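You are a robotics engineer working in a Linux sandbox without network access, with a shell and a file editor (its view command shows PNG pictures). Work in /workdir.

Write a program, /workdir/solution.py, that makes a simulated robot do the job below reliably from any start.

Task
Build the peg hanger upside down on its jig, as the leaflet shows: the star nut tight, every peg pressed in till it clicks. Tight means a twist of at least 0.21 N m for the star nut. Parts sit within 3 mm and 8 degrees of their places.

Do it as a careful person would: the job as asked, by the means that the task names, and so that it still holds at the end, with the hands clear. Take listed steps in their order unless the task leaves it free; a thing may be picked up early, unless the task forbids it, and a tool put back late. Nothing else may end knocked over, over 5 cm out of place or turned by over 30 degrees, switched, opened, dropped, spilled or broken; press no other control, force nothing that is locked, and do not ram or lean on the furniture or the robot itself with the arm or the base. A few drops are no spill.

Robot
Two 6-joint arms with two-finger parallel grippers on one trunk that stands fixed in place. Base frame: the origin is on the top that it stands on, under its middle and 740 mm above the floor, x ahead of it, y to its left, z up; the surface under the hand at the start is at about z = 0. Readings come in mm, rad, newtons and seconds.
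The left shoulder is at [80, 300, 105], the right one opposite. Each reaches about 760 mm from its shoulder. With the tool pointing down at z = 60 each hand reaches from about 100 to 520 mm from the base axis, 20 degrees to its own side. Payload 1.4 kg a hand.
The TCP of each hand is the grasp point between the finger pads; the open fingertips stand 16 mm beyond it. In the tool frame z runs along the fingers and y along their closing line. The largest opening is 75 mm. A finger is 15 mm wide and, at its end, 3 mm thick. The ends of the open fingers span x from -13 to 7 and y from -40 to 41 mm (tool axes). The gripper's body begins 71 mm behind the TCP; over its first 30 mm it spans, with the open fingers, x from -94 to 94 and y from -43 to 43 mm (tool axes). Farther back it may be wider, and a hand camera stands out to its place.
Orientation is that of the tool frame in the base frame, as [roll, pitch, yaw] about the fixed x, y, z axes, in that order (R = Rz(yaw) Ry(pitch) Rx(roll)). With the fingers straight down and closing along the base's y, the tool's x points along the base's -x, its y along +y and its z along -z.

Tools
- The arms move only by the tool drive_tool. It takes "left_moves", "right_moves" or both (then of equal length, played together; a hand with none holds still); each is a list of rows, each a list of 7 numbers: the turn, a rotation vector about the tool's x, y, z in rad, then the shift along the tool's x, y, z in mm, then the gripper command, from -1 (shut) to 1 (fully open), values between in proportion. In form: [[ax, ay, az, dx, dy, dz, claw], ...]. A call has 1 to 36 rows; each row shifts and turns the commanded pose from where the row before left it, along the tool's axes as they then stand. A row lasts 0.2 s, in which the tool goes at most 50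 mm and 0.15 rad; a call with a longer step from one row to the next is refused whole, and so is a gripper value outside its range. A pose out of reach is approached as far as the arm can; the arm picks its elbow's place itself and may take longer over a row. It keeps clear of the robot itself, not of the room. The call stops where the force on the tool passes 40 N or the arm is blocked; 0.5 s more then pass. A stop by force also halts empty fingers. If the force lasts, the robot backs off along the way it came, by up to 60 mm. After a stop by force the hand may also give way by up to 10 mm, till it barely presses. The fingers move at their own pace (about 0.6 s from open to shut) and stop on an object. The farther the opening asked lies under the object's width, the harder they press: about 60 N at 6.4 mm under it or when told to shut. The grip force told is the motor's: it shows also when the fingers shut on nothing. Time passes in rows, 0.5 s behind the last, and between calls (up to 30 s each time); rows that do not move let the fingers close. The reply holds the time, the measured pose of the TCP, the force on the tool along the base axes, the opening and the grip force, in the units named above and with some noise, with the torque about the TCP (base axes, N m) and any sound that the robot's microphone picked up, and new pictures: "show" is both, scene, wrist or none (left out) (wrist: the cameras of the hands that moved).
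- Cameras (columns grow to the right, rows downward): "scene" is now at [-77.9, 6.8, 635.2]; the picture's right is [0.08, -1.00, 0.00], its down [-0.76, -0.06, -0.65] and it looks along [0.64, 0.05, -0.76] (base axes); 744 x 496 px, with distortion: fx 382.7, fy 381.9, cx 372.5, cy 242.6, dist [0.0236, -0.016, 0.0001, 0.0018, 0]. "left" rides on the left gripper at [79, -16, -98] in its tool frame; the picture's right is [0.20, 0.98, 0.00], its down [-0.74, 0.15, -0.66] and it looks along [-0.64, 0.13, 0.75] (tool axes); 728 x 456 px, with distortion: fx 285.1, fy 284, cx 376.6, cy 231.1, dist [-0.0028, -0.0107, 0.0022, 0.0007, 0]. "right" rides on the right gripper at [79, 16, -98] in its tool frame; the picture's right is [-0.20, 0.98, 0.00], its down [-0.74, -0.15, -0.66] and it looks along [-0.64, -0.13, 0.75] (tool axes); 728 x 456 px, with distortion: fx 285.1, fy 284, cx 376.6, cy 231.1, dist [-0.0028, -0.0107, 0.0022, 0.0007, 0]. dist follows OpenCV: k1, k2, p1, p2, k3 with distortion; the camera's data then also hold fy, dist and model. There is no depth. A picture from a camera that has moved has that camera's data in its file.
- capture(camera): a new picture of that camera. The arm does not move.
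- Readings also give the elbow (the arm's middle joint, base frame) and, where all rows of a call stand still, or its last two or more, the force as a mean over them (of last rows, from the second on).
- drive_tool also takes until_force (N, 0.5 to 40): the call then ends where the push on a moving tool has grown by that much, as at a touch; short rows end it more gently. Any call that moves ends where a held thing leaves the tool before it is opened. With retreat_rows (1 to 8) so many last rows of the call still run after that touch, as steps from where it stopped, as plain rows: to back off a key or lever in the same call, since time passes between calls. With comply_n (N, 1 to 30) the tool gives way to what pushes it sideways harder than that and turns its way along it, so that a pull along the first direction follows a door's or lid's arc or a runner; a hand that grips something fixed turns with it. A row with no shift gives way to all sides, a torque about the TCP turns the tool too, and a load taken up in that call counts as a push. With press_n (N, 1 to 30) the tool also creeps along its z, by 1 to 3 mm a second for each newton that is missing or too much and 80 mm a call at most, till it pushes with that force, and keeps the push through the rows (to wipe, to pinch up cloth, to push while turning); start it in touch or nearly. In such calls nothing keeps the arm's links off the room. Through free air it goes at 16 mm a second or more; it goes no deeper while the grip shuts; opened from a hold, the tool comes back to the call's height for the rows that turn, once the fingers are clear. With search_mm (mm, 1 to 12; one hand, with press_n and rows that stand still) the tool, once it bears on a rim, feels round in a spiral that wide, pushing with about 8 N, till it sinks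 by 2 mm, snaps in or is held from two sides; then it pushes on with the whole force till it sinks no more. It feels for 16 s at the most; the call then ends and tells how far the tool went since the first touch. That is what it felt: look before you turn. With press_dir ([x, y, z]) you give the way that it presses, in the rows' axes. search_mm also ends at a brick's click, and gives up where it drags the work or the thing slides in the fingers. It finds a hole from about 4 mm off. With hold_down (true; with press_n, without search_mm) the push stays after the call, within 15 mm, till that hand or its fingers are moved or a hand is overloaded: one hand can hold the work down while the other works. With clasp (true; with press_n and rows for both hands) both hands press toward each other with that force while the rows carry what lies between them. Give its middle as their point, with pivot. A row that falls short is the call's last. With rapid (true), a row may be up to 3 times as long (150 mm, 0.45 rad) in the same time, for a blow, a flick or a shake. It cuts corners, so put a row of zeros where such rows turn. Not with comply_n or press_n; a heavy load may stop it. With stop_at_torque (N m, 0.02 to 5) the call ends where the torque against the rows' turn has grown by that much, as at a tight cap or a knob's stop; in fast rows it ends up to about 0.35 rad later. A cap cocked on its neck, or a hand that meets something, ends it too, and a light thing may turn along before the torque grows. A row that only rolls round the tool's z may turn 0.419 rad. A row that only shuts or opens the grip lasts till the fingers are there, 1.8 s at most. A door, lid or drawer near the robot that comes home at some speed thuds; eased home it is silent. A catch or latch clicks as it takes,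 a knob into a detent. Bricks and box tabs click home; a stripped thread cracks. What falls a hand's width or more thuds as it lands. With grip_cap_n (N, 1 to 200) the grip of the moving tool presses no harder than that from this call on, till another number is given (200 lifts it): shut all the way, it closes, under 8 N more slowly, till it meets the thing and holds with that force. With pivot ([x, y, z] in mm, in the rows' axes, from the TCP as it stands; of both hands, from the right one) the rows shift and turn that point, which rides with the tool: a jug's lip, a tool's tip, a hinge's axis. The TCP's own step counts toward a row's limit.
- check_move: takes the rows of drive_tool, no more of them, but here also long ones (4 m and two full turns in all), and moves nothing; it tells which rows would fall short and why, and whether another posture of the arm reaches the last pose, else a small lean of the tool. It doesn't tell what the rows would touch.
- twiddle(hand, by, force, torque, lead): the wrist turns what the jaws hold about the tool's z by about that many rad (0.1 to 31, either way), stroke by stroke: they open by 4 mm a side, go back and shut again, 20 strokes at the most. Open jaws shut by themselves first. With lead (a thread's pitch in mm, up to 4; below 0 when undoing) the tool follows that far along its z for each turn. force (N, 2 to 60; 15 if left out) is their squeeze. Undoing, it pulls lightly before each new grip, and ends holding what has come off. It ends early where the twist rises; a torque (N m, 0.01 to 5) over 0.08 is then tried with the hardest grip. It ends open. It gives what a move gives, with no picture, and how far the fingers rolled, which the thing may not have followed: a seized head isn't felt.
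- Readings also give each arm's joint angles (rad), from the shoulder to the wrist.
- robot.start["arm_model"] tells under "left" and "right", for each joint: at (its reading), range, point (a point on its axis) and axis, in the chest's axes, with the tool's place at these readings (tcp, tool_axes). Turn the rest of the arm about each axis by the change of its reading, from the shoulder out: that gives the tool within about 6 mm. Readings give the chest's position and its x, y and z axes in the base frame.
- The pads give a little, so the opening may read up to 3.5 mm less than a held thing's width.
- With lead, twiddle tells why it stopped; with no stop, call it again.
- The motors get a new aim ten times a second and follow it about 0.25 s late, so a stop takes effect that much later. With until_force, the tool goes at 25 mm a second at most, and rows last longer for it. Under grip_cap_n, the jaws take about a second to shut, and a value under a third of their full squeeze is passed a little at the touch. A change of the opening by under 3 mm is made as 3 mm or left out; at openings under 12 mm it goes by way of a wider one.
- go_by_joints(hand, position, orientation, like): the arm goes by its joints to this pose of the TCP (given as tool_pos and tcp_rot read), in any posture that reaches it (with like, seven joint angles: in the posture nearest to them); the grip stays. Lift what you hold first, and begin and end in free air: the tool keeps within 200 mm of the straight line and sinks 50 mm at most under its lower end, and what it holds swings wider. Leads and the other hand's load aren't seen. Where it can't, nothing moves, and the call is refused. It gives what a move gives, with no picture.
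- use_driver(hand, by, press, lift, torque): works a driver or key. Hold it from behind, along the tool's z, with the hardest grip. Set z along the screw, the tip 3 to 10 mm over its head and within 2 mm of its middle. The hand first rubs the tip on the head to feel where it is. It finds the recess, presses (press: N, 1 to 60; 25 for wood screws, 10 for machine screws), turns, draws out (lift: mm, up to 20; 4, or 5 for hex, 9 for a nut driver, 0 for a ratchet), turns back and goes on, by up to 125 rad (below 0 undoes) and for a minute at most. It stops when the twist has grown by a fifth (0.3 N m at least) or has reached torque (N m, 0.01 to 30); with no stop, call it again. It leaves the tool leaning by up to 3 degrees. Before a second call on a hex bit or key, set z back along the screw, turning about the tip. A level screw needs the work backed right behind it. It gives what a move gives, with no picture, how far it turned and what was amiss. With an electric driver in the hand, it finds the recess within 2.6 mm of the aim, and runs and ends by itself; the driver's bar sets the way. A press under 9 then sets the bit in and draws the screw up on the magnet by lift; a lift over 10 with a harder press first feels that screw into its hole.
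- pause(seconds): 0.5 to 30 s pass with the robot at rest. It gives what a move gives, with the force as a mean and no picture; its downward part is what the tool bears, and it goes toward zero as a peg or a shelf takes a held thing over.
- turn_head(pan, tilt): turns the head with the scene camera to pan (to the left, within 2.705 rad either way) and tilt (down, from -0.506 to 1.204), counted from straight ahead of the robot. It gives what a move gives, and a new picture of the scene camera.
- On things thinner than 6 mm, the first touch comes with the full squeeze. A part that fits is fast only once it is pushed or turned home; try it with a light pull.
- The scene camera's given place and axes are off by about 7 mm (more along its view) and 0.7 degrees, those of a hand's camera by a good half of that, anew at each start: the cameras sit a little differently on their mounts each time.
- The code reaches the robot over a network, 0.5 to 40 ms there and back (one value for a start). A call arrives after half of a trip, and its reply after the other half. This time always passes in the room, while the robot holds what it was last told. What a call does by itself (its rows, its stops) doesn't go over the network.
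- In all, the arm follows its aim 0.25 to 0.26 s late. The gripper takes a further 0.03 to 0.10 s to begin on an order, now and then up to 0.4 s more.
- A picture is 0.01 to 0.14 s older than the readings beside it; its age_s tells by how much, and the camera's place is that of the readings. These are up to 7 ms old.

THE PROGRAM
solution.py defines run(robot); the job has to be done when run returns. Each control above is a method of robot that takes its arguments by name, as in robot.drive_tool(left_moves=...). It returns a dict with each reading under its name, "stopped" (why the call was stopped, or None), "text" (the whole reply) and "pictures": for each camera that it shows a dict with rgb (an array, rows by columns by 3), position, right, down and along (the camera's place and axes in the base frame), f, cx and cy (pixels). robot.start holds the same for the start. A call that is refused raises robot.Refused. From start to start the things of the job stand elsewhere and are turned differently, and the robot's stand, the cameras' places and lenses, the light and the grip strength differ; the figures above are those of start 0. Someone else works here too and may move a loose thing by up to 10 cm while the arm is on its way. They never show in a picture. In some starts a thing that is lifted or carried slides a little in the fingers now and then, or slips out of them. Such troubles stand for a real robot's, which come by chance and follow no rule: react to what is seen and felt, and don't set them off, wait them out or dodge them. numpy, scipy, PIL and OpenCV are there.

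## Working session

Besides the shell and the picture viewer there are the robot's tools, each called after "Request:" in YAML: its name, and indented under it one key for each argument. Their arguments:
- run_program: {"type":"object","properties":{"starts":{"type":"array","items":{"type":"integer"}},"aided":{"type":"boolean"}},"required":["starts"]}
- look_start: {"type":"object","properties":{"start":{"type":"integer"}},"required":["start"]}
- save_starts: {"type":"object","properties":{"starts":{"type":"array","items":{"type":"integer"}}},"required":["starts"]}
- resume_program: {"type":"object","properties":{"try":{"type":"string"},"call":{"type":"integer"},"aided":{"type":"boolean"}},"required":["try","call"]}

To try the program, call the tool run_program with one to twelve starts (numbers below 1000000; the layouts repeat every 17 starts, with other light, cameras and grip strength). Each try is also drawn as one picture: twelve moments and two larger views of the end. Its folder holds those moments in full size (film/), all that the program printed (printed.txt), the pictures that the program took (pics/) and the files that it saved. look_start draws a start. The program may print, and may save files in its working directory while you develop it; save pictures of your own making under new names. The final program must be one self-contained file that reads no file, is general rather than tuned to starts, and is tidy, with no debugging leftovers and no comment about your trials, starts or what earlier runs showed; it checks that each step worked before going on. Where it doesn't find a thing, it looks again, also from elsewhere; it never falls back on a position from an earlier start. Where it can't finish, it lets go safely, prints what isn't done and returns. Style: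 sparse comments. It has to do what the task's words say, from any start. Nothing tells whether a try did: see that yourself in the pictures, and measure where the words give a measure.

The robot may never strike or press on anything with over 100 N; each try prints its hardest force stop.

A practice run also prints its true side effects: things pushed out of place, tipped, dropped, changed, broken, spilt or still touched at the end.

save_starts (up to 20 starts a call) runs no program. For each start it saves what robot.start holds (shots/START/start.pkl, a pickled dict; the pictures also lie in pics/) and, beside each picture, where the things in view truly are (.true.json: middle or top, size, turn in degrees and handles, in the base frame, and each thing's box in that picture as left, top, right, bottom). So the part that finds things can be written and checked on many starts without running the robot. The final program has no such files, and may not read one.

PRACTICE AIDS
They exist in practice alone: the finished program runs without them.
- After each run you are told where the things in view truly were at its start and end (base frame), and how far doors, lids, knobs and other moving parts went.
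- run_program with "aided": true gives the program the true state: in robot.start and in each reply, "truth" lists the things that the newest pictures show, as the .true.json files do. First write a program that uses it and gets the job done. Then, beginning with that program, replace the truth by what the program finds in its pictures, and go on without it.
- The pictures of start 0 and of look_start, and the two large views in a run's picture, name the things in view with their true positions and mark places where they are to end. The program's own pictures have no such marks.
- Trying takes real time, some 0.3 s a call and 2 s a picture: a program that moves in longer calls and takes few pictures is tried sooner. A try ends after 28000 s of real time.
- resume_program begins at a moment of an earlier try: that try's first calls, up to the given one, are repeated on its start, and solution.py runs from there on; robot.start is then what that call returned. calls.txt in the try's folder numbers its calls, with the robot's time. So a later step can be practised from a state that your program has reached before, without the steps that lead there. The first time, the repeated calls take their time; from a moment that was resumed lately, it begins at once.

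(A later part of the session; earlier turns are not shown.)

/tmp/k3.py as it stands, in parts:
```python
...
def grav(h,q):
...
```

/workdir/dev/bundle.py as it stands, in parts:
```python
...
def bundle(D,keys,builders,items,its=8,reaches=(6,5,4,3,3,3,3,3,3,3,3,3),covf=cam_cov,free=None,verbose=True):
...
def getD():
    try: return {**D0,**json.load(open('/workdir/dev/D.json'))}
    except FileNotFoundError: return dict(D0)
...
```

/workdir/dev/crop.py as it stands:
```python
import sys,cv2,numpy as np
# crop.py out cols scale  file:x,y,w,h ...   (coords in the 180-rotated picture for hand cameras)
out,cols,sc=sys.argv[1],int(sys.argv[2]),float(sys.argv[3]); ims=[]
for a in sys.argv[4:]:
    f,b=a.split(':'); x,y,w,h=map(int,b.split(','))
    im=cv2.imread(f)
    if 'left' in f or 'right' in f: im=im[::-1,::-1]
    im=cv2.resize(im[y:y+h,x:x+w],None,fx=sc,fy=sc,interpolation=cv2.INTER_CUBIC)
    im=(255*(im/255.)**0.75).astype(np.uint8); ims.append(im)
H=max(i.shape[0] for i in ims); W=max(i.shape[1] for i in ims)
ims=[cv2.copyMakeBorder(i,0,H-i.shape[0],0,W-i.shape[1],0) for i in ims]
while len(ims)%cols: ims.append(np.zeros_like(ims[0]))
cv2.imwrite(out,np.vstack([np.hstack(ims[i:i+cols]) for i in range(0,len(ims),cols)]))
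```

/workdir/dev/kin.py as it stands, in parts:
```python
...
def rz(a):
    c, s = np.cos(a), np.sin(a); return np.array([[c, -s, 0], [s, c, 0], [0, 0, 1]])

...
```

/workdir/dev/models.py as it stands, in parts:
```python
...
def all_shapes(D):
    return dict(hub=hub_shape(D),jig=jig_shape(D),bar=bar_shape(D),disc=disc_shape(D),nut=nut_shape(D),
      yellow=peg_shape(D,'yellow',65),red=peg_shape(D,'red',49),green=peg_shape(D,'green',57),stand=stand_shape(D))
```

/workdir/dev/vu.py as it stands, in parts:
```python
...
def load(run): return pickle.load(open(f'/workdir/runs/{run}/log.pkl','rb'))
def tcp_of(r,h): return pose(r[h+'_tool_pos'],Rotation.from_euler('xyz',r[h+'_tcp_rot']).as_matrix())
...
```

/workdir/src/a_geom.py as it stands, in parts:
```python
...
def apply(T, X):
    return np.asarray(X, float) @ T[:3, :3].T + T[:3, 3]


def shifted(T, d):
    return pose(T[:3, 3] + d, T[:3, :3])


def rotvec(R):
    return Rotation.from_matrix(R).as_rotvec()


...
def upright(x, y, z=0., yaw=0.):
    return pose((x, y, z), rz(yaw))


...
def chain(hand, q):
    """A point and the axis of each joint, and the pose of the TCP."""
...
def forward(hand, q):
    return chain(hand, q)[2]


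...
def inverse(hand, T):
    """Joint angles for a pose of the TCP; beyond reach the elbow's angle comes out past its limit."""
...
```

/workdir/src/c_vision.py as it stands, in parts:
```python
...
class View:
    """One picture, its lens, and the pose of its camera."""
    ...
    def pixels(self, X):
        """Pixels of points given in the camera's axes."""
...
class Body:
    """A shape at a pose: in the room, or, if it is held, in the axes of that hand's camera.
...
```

View /tmp/m1.png

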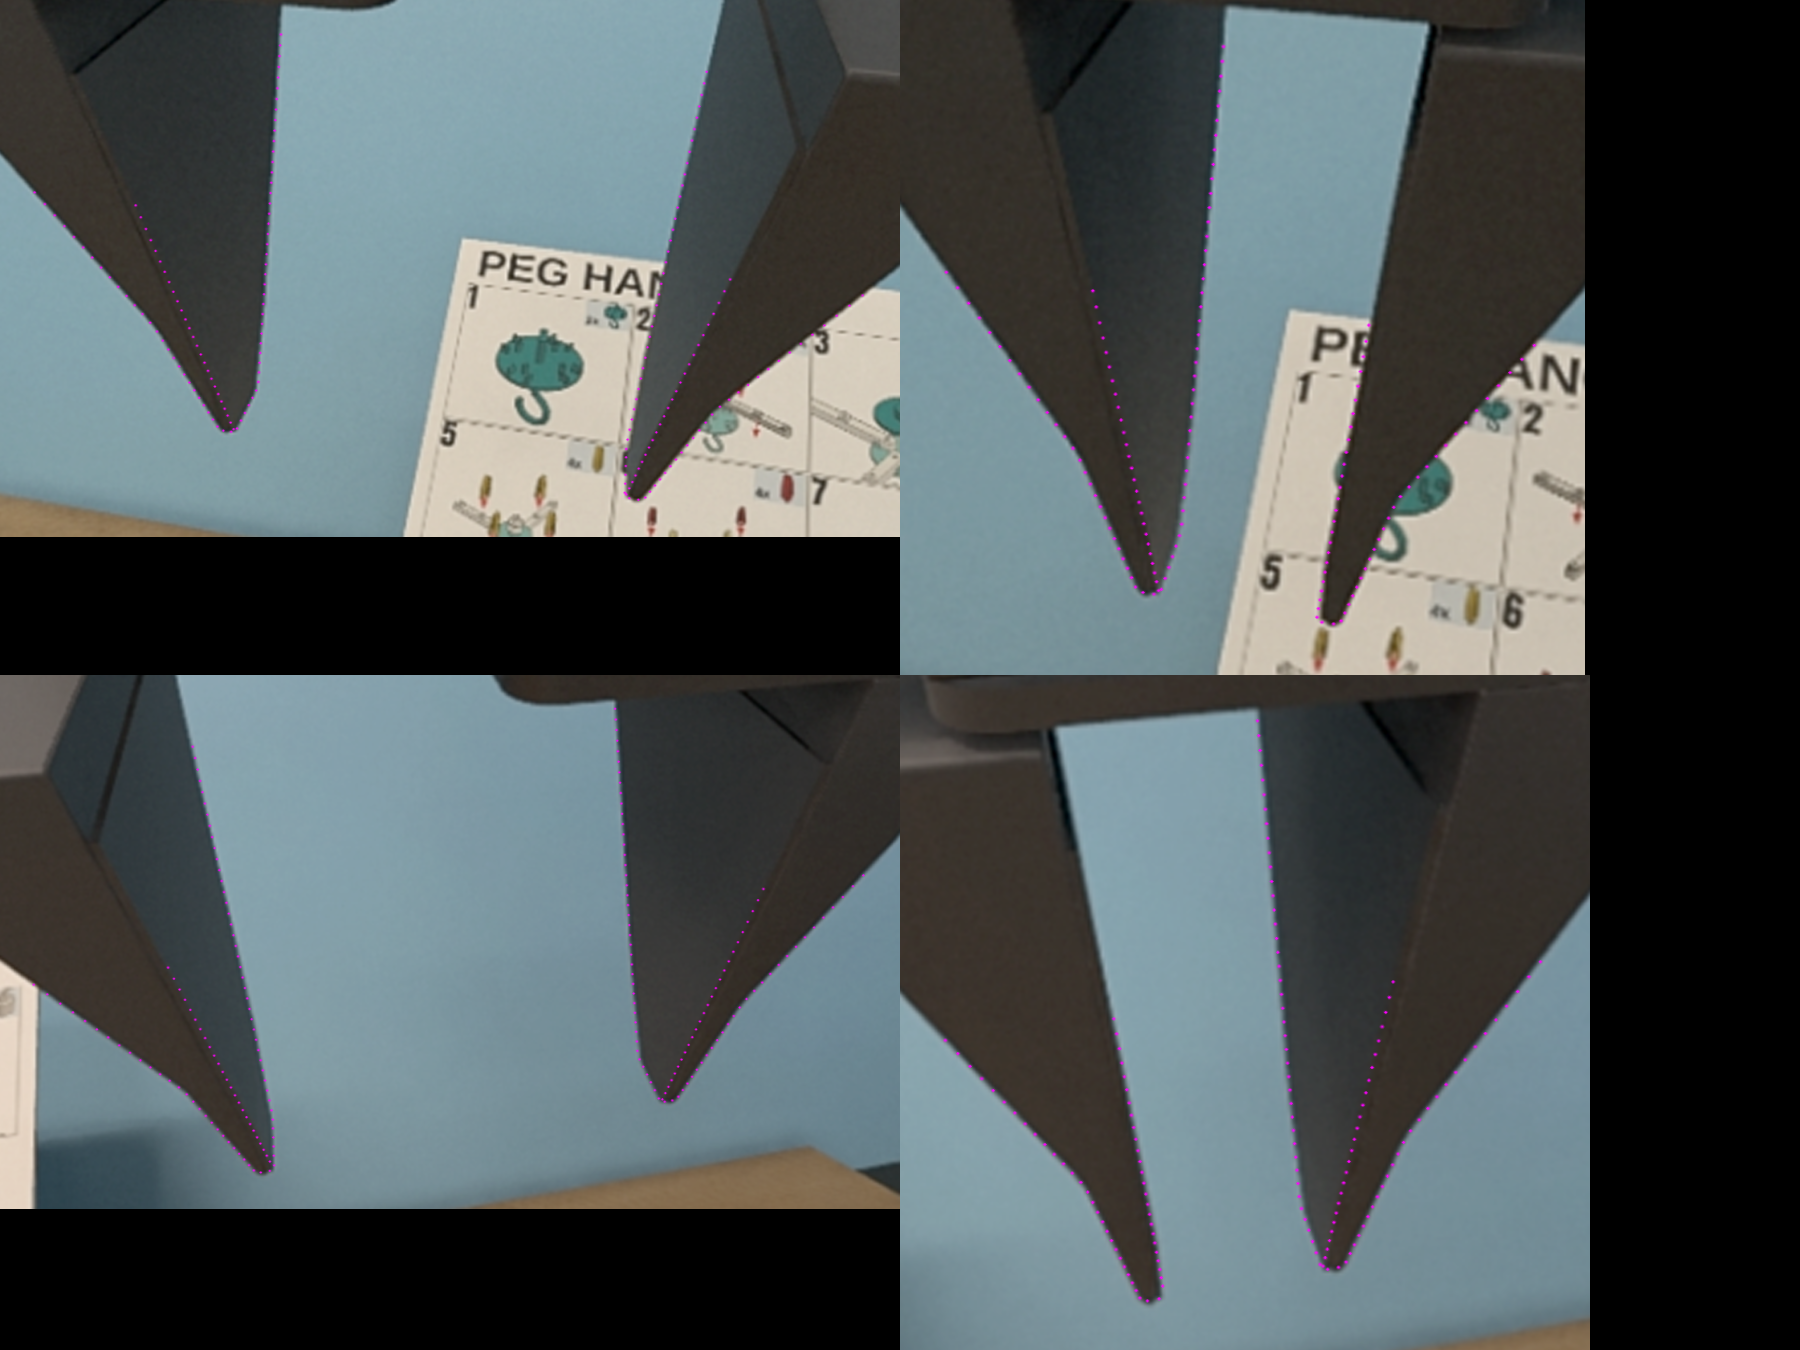

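```bash
cd /workdir && cat > /tmp/k4.py <<'EOF'
exec(open('/tmp/k3.py').read().split('def run')[0])
st,log=load('005_start0'); TV=pickle.load(open('/workdir/dev/tableviews.pkl','rb'))
M=pickle.load(open('/tmp/mount.pkl','rb'))
dq={'left':np.array([ 0.02,-0.34,0.27,-2.46,0.09,-1.18])*DEG,'right':np.array([ 0.25,0.36,0.19,-2.21,-0.39,0.61])*DEG}
for i,h,T in TV:
    r=log[i][2]; q=inverse(h,tcp_of(r,h)); P=shifted(forward(h,q+dq[h])@M[h],[10.94,1.43,0])
    X=apply(T,[0,30,140])
    print(i,h,'q',(q/DEG).round(0),'g',grav(h,q).round(2)[3:],'dpos',apply(T@inv(P),X)-X,'drot(arm plane)',rz(-q[0])@rotvec(T[:3,:3]@P[:3,:3].T)/DEG)
for h,q,_,_,_,i in obs: print(i,h,(q/DEG).round(0),grav(h,q).round(2)[3:])
EOF
python /tmp/k4.py
```

```text
27 left q [  2.   9.   8. -16.  -0.   1.] g [-0.11  0.   -0.  ] dpos [-21.7   -3.07   1.01] drot(arm plane) [-0.7  -0.34 -0.11]
28 left q [  4.  16.  12. -29.  -0.   0.] g [-0.11  0.   -0.  ] dpos [-21.4   -3.36   0.7 ] drot(arm plane) [-0.69 -0.32 -0.07]
29 left q [ 10.   9.  21. -34.   3.  43.] g [-0.    0.04  0.  ] dpos [-21.25  -4.15   0.34] drot(arm plane) [-0.79 -0.31 -0.19]
30 left q [ 10.   1.  28. -29.  10.  94.] g [ 0.    0.02 -0.  ] dpos [-20.64  -2.99   0.21] drot(arm plane) [-0.84 -0.33  0.17]
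31 left q [ -2.   4.  26. -34.  -9. -64.] g [ 0.05 -0.02 -0.  ] dpos [-21.16  -0.92   1.04] drot(arm plane) [-0.37 -0.23  0.2 ]
32 left q [ 20.  13.  17. -35.  -0.  -0.] g [ 0.01  0.   -0.  ] dpos [-21.03  -3.24  -0.05] drot(arm plane) [-0.85 -0.09 -0.12]
33 left q [ 11.   7.  24. -32.  -5. -70.] g [ 0.01 -0.06  0.  ] dpos [-21.16  -1.16   0.65] drot(arm plane) [-0.63 -0.23  0.22]
34 left q [ 30.   6.  24. -32.   4.  70.] g [ 0.    0.06 -0.  ] dpos [-20.09  -3.53  -0.31] drot(arm plane) [-1.07 -0.23 -0.17]
35 left q [  2.  33. -13. -30.   0.   0.] g [ 0.12 -0.    0.  ] dpos [-21.23  -1.62  -0.22] drot(arm plane) [-0.67 -0.03  0.11]
36 left q [  2.  12.  19. -61.   0.  -0.] g [ 0.53 -0.    0.  ] dpos [-19.65  -4.28  -0.57] drot(arm plane) [1.36 0.52 2.19]
37 left q [ -1.  31. -10. -27.  -8. -56.] g [ 0.07 -0.01  0.  ] dpos [-18.55  -0.06   0.65] drot(arm plane) [-0.52  0.99  3.02]
48 right q [ 25.  29. -19. -15.  -0.  -1.] g [ 0.  0. -0.] dpos [-20.8   -2.55   2.95] drot(arm plane) [-0.17  0.34 -0.68]
49 right q [ 20.  31. -12. -23.  -3. -45.] g [ 0.   -0.05  0.  ] dpos [-20.99  -1.51   2.73] drot(arm plane) [ 0.71 -0.41 -0.04]
51 right q [ 15.  26.  -3. -23.  -0. -80.] g [-0.02 -0.11 -0.  ] dpos [-20.39   0.68   3.52] drot(arm plane) [-0.08 -0.78 -0.04]
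52 right q [ 23.  27. -20. -10.  -4. -49.] g [-0.   -0.05  0.  ] dpos [-22.62  -0.83   3.57] drot(arm plane) [ 0.45 -0.69 -0.11]
54 right q [ 22. -12.  23. -10.  -0.  -1.] g [-0.11 -0.   -0.  ] dpos [-22.19  -2.58   2.4 ] drot(arm plane) [ 0.42 -0.85 -0.31]
55 right q [ 22. -32.  35. -17.  -0.  -2.] g [ 0.21 -0.    0.  ] dpos [-23.05  -2.68   2.07] drot(arm plane) [ 0.43 -0.79 -0.04]
56 right q [ 21. -26.  31. -12.   7.  49.] g [ 0.07  0.02 -0.  ] dpos [-21.29  -3.3    2.37] drot(arm plane) [ 0.31 -0.42 -0.24]
57 right q [ 22. -24.  30. -12.  -8. -51.] g [ 0.07 -0.02  0.  ] dpos [-23.16  -1.08   2.  ] drot(arm plane) [ 0.36 -0.95 -0.04]
58 right q [  21.  -21.   28.   -5.  -10. -100.] g [-0.03 -0.02 -0.  ] dpos [-22.17  -0.41   2.26] drot(arm plane) [-0.03 -1.18 -0.11]
59 right q [  11.  -12.   26.  -10.  -19. -100.] g [-0.06  0.07 -0.  ] dpos [-21.24   1.12   2.06] drot(arm plane) [ 0.24 -1.09  0.12]
60 right q [  2. -28.  37. -29.  -1.  -1.] g [ 0.32  0.   -0.  ] dpos [-22.61  -0.87   2.33] drot(arm plane) [ 0.66 -0.69  0.05]
61 right q [ 32. -19.  32. -30. -11. -33.] g [ 0.26  0.04 -0.  ] dpos [-22.53  -2.35   2.11] drot(arm plane) [ 0.34 -0.63  0.09]
62 right q [ 19. -14.  28. -22.  18.  67.] g [ 0.13 -0.07 -0.  ] dpos [-20.71  -2.47   2.94] drot(arm plane) [ 0.07 -0.07 -0.03]
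10 left [-45.  -0.   3. -27.   0.   1.] [ 0.42 -0.   -0.  ]
11 left [-45.  16. -14. -16.   0.   0.] [ 0.2 -0.   0. ]
12 left [-45. -13.  19. -41.   0.   1.] [ 0.62 -0.    0.  ]
13 left [-47.  10.  -8. -19.  12.  36.] [ 0.27 -0.04 -0.  ]
14 left [-49.  18. -18.  -5.  19.  74.] [ 0.09 -0.07 -0.  ]
15 left [-53.   4.  -5. -17.  17.  42.] [ 0.31 -0.08  0.  ]
16 left [-45.  -8.   7. -27.   1.   2.] [ 0.48 -0.   -0.  ]
17 left [-41.  10.  -7. -19. -12. -36.] [0.26 0.04 0.  ]
18 left [-39.  16. -16.  -6. -19. -73.] [0.1  0.07 0.  ]
19 left [-36.   2.  -3. -18. -17. -40.] [ 0.32  0.08 -0.  ]
20 left [-45.  -0.   3. -28.   0.   1.] [ 0.43 -0.   -0.  ]
21 left [-44.  16. -14. -16.   0.   0.] [ 0.2 -0.   0. ]
22 left [-25.   3.   3. -33.   0.   1.] [ 0.48 -0.    0.  ]
25 left [-44. -30.  27. -25.   1.   1.] [ 0.49 -0.    0.  ]
40 right [ 54.  16. -16. -25.  -0.  -0.] [0.43 0.   0.  ]
41 right [ 54.  30. -34. -14.  -0.  -0.] [ 0.28  0.   -0.  ]
43 right [ 45.  14. -14. -22.  20.  39.] [ 0.39 -0.1   0.  ]
44 right [ 57.  27. -29. -15. -13. -36.] [0.3  0.05 0.  ]
45 right [ 63.  16. -17. -21. -20. -41.] [0.39 0.11 0.  ]
46 right [ 54.  16. -16. -25.  -0.  -1.] [ 0.43  0.   -0.  ]
```

```bash
cd /workdir && python dev/crop.py /tmp/m1.png 2 1.25 runs/005_start0/pics/087_right.png:0,0,728,456 runs/005_start0/pics/088_right.png:0,0,728,456 runs/005_start0/pics/090_right.png:0,0,728,456 runs/005_start0/pics/087_scene.png:0,0,728,456; python - <<'EOF'
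import json,glob,numpy as np
for s in range(17):
    T={}
    for f in glob.glob(f'/workdir/shots/{s}/pics/*.true.json'):
        for t in json.load(open(f))['things']: T[(t['name'],tuple(t['centre']))]=t
    print(s,[(t['name'],t['centre'],t['size'],t['yaw']) for t in T.values() if not any(k in t['name'] for k in ('peg','hanger arm','disc','nut'))])
EOF
ls pics start0 start0/pics runs/002_start16 runs/002_start16/*
```

```text
0 []
1 []
2 [('hanger hub', [320.0, 150.0, 72.0], [88.0, 88.0, 133.0], -45.0)]
3 []
4 []
5 []
6 []
7 []
8 []
9 []
10 []
11 []
12 []
13 []
14 []
15 [('hanger hub', [332.0, 92.0, 72.0], [88.0, 88.0, 133.0], -90.0)]
16 [('leaflet', [579.0, -139.0, 133.0], [420.0, 193.0, 265.0], -132.0)]
pics:

runs/002_start16:
pics

runs/002_start16/pics:
000_left.json
000_left.png
000_right.json
000_right.png
000_scene.json
000_scene.png

start0:
pics

start0/pics:
000_left.json
000_left.png
000_right.json
000_right.png
000_scene.json
000_scene.png
```

View /tmp/m1.png

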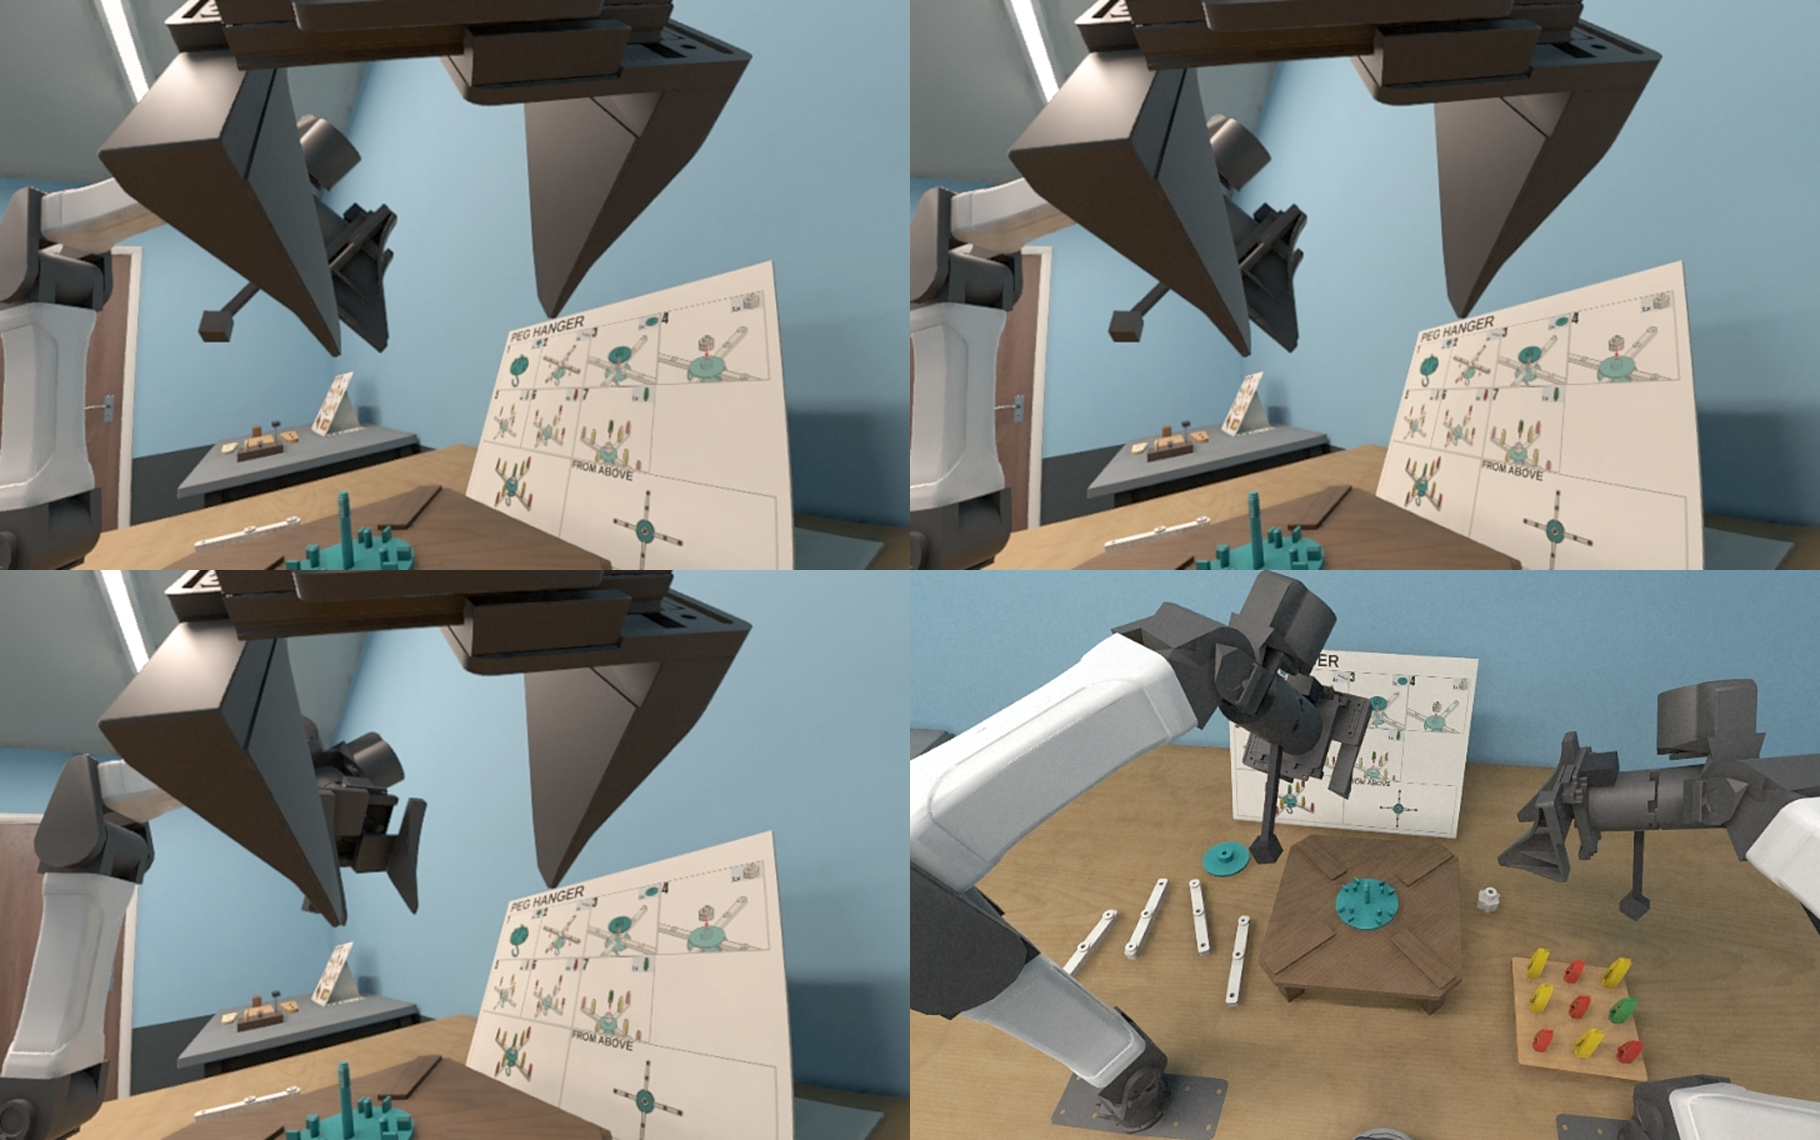

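```bash
cd /workdir && cat > /tmp/h1.py <<'EOF'
exec(open('/workdir/dev/bundle.py').read())
st,log=load('005_start0'); M=pickle.load(open('/tmp/mount.pkl','rb'))
dq={'left':np.array([ 0.02,-0.34,0.27,-2.46,0.09,-1.18])*DEG,'right':np.array([ 0.25,0.36,0.19,-2.21,-0.39,0.61])*DEG}
def spheres(h,q,gap):
    P,A,T=chain(h,q); S=[]
    for s in (1,-1):
        for z,xs,r,y in ((12,(-4,2),3,1.5),(5,(-10,-4,2),3.5,2),(-3,(-16,-7,1),4,3),(-13,(-25,-16,-8,0),5,4),(-25,(-35,-19,-2),7,7),(-38,(-45,-25,-4),9,10),(-55,(-60,-35,-7),12,13),(-72,(-78,-44,-10),15,10)):
            S+=[(*apply(T,[x,s*(gap/2+y),z]),r) for x in xs]
    for z in (-90,): S+=[(*apply(T,[x,y,z]),22) for x in (-68,-20) for y in (-30,0,30)]
    S+=[(*apply(T,[-44,0,z]),36) for z in (-120,-160)]+[(*apply(T,[-85,0,-110]),25)]
    c=apply(M[h],[0,0,-12]); S+=[(*apply(T,c),18)]
    S+=[(*apply(T,c+(np.array([-44,0,-135])-c)*k),7) for k in (.2,.35,.5,.65)]
    for a,b,n,r in ((P[4],P[3],2,40),(P[3],P[2],6,42),(P[2],P[1],6,45)):
        S+=[(*(a+(b-a)*k/n),r) for k in range(n)]
    return np.array(S)
ims=[]
for i,cam in ((65,'right'),(68,'right'),(65,'scene')):
    r=log[i][2]; rr=log[i-1][2] if 'left_tool_pos' not in r else r
    q={h:inverse(h,tcp_of(rr,h))+dq[h] for h in HANDS}
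    v=View(r['pictures'][cam])
    if cam=='right': v.T=forward(cam,q[cam])@M[cam]
    else: v.T=shifted(v.T,[10,1,0]); B=[Body(all_shapes(getD())[k],upright(331,51.4,0,-45*DEG)) for k in ('hub','jig')]; fit(v,B,np.diag([7]*3+[.012]*3)**2.)
    im=cv2.resize((255*(v.rgb/255)**.6).astype(np.uint8)[...,::-1],None,fx=3,fy=3,interpolation=cv2.INTER_CUBIC)
    for h in (['left'] if cam=='right' else HANDS):
        for *c,rad in spheres(h,q[h],75):
            X=apply(inv(v.T),c)
            if X[2]>50:
                u=v.pixels(X)*3+1; cv2.circle(im,(int(u[0]),int(u[1])),int(3*rad*v.K[0,0]/X[2]),(0,255,255),1,cv2.LINE_AA)
    ims.append(im[::-1,::-1][150:1000,200:1300] if cam=='right' else im[:850,300:2200])
cv2.imwrite('/tmp/m1.png',np.vstack([np.hstack(ims[:2])[:,:1900],ims[2]]))
EOF
python /tmp/h1.py
```

```text
(no output)
```

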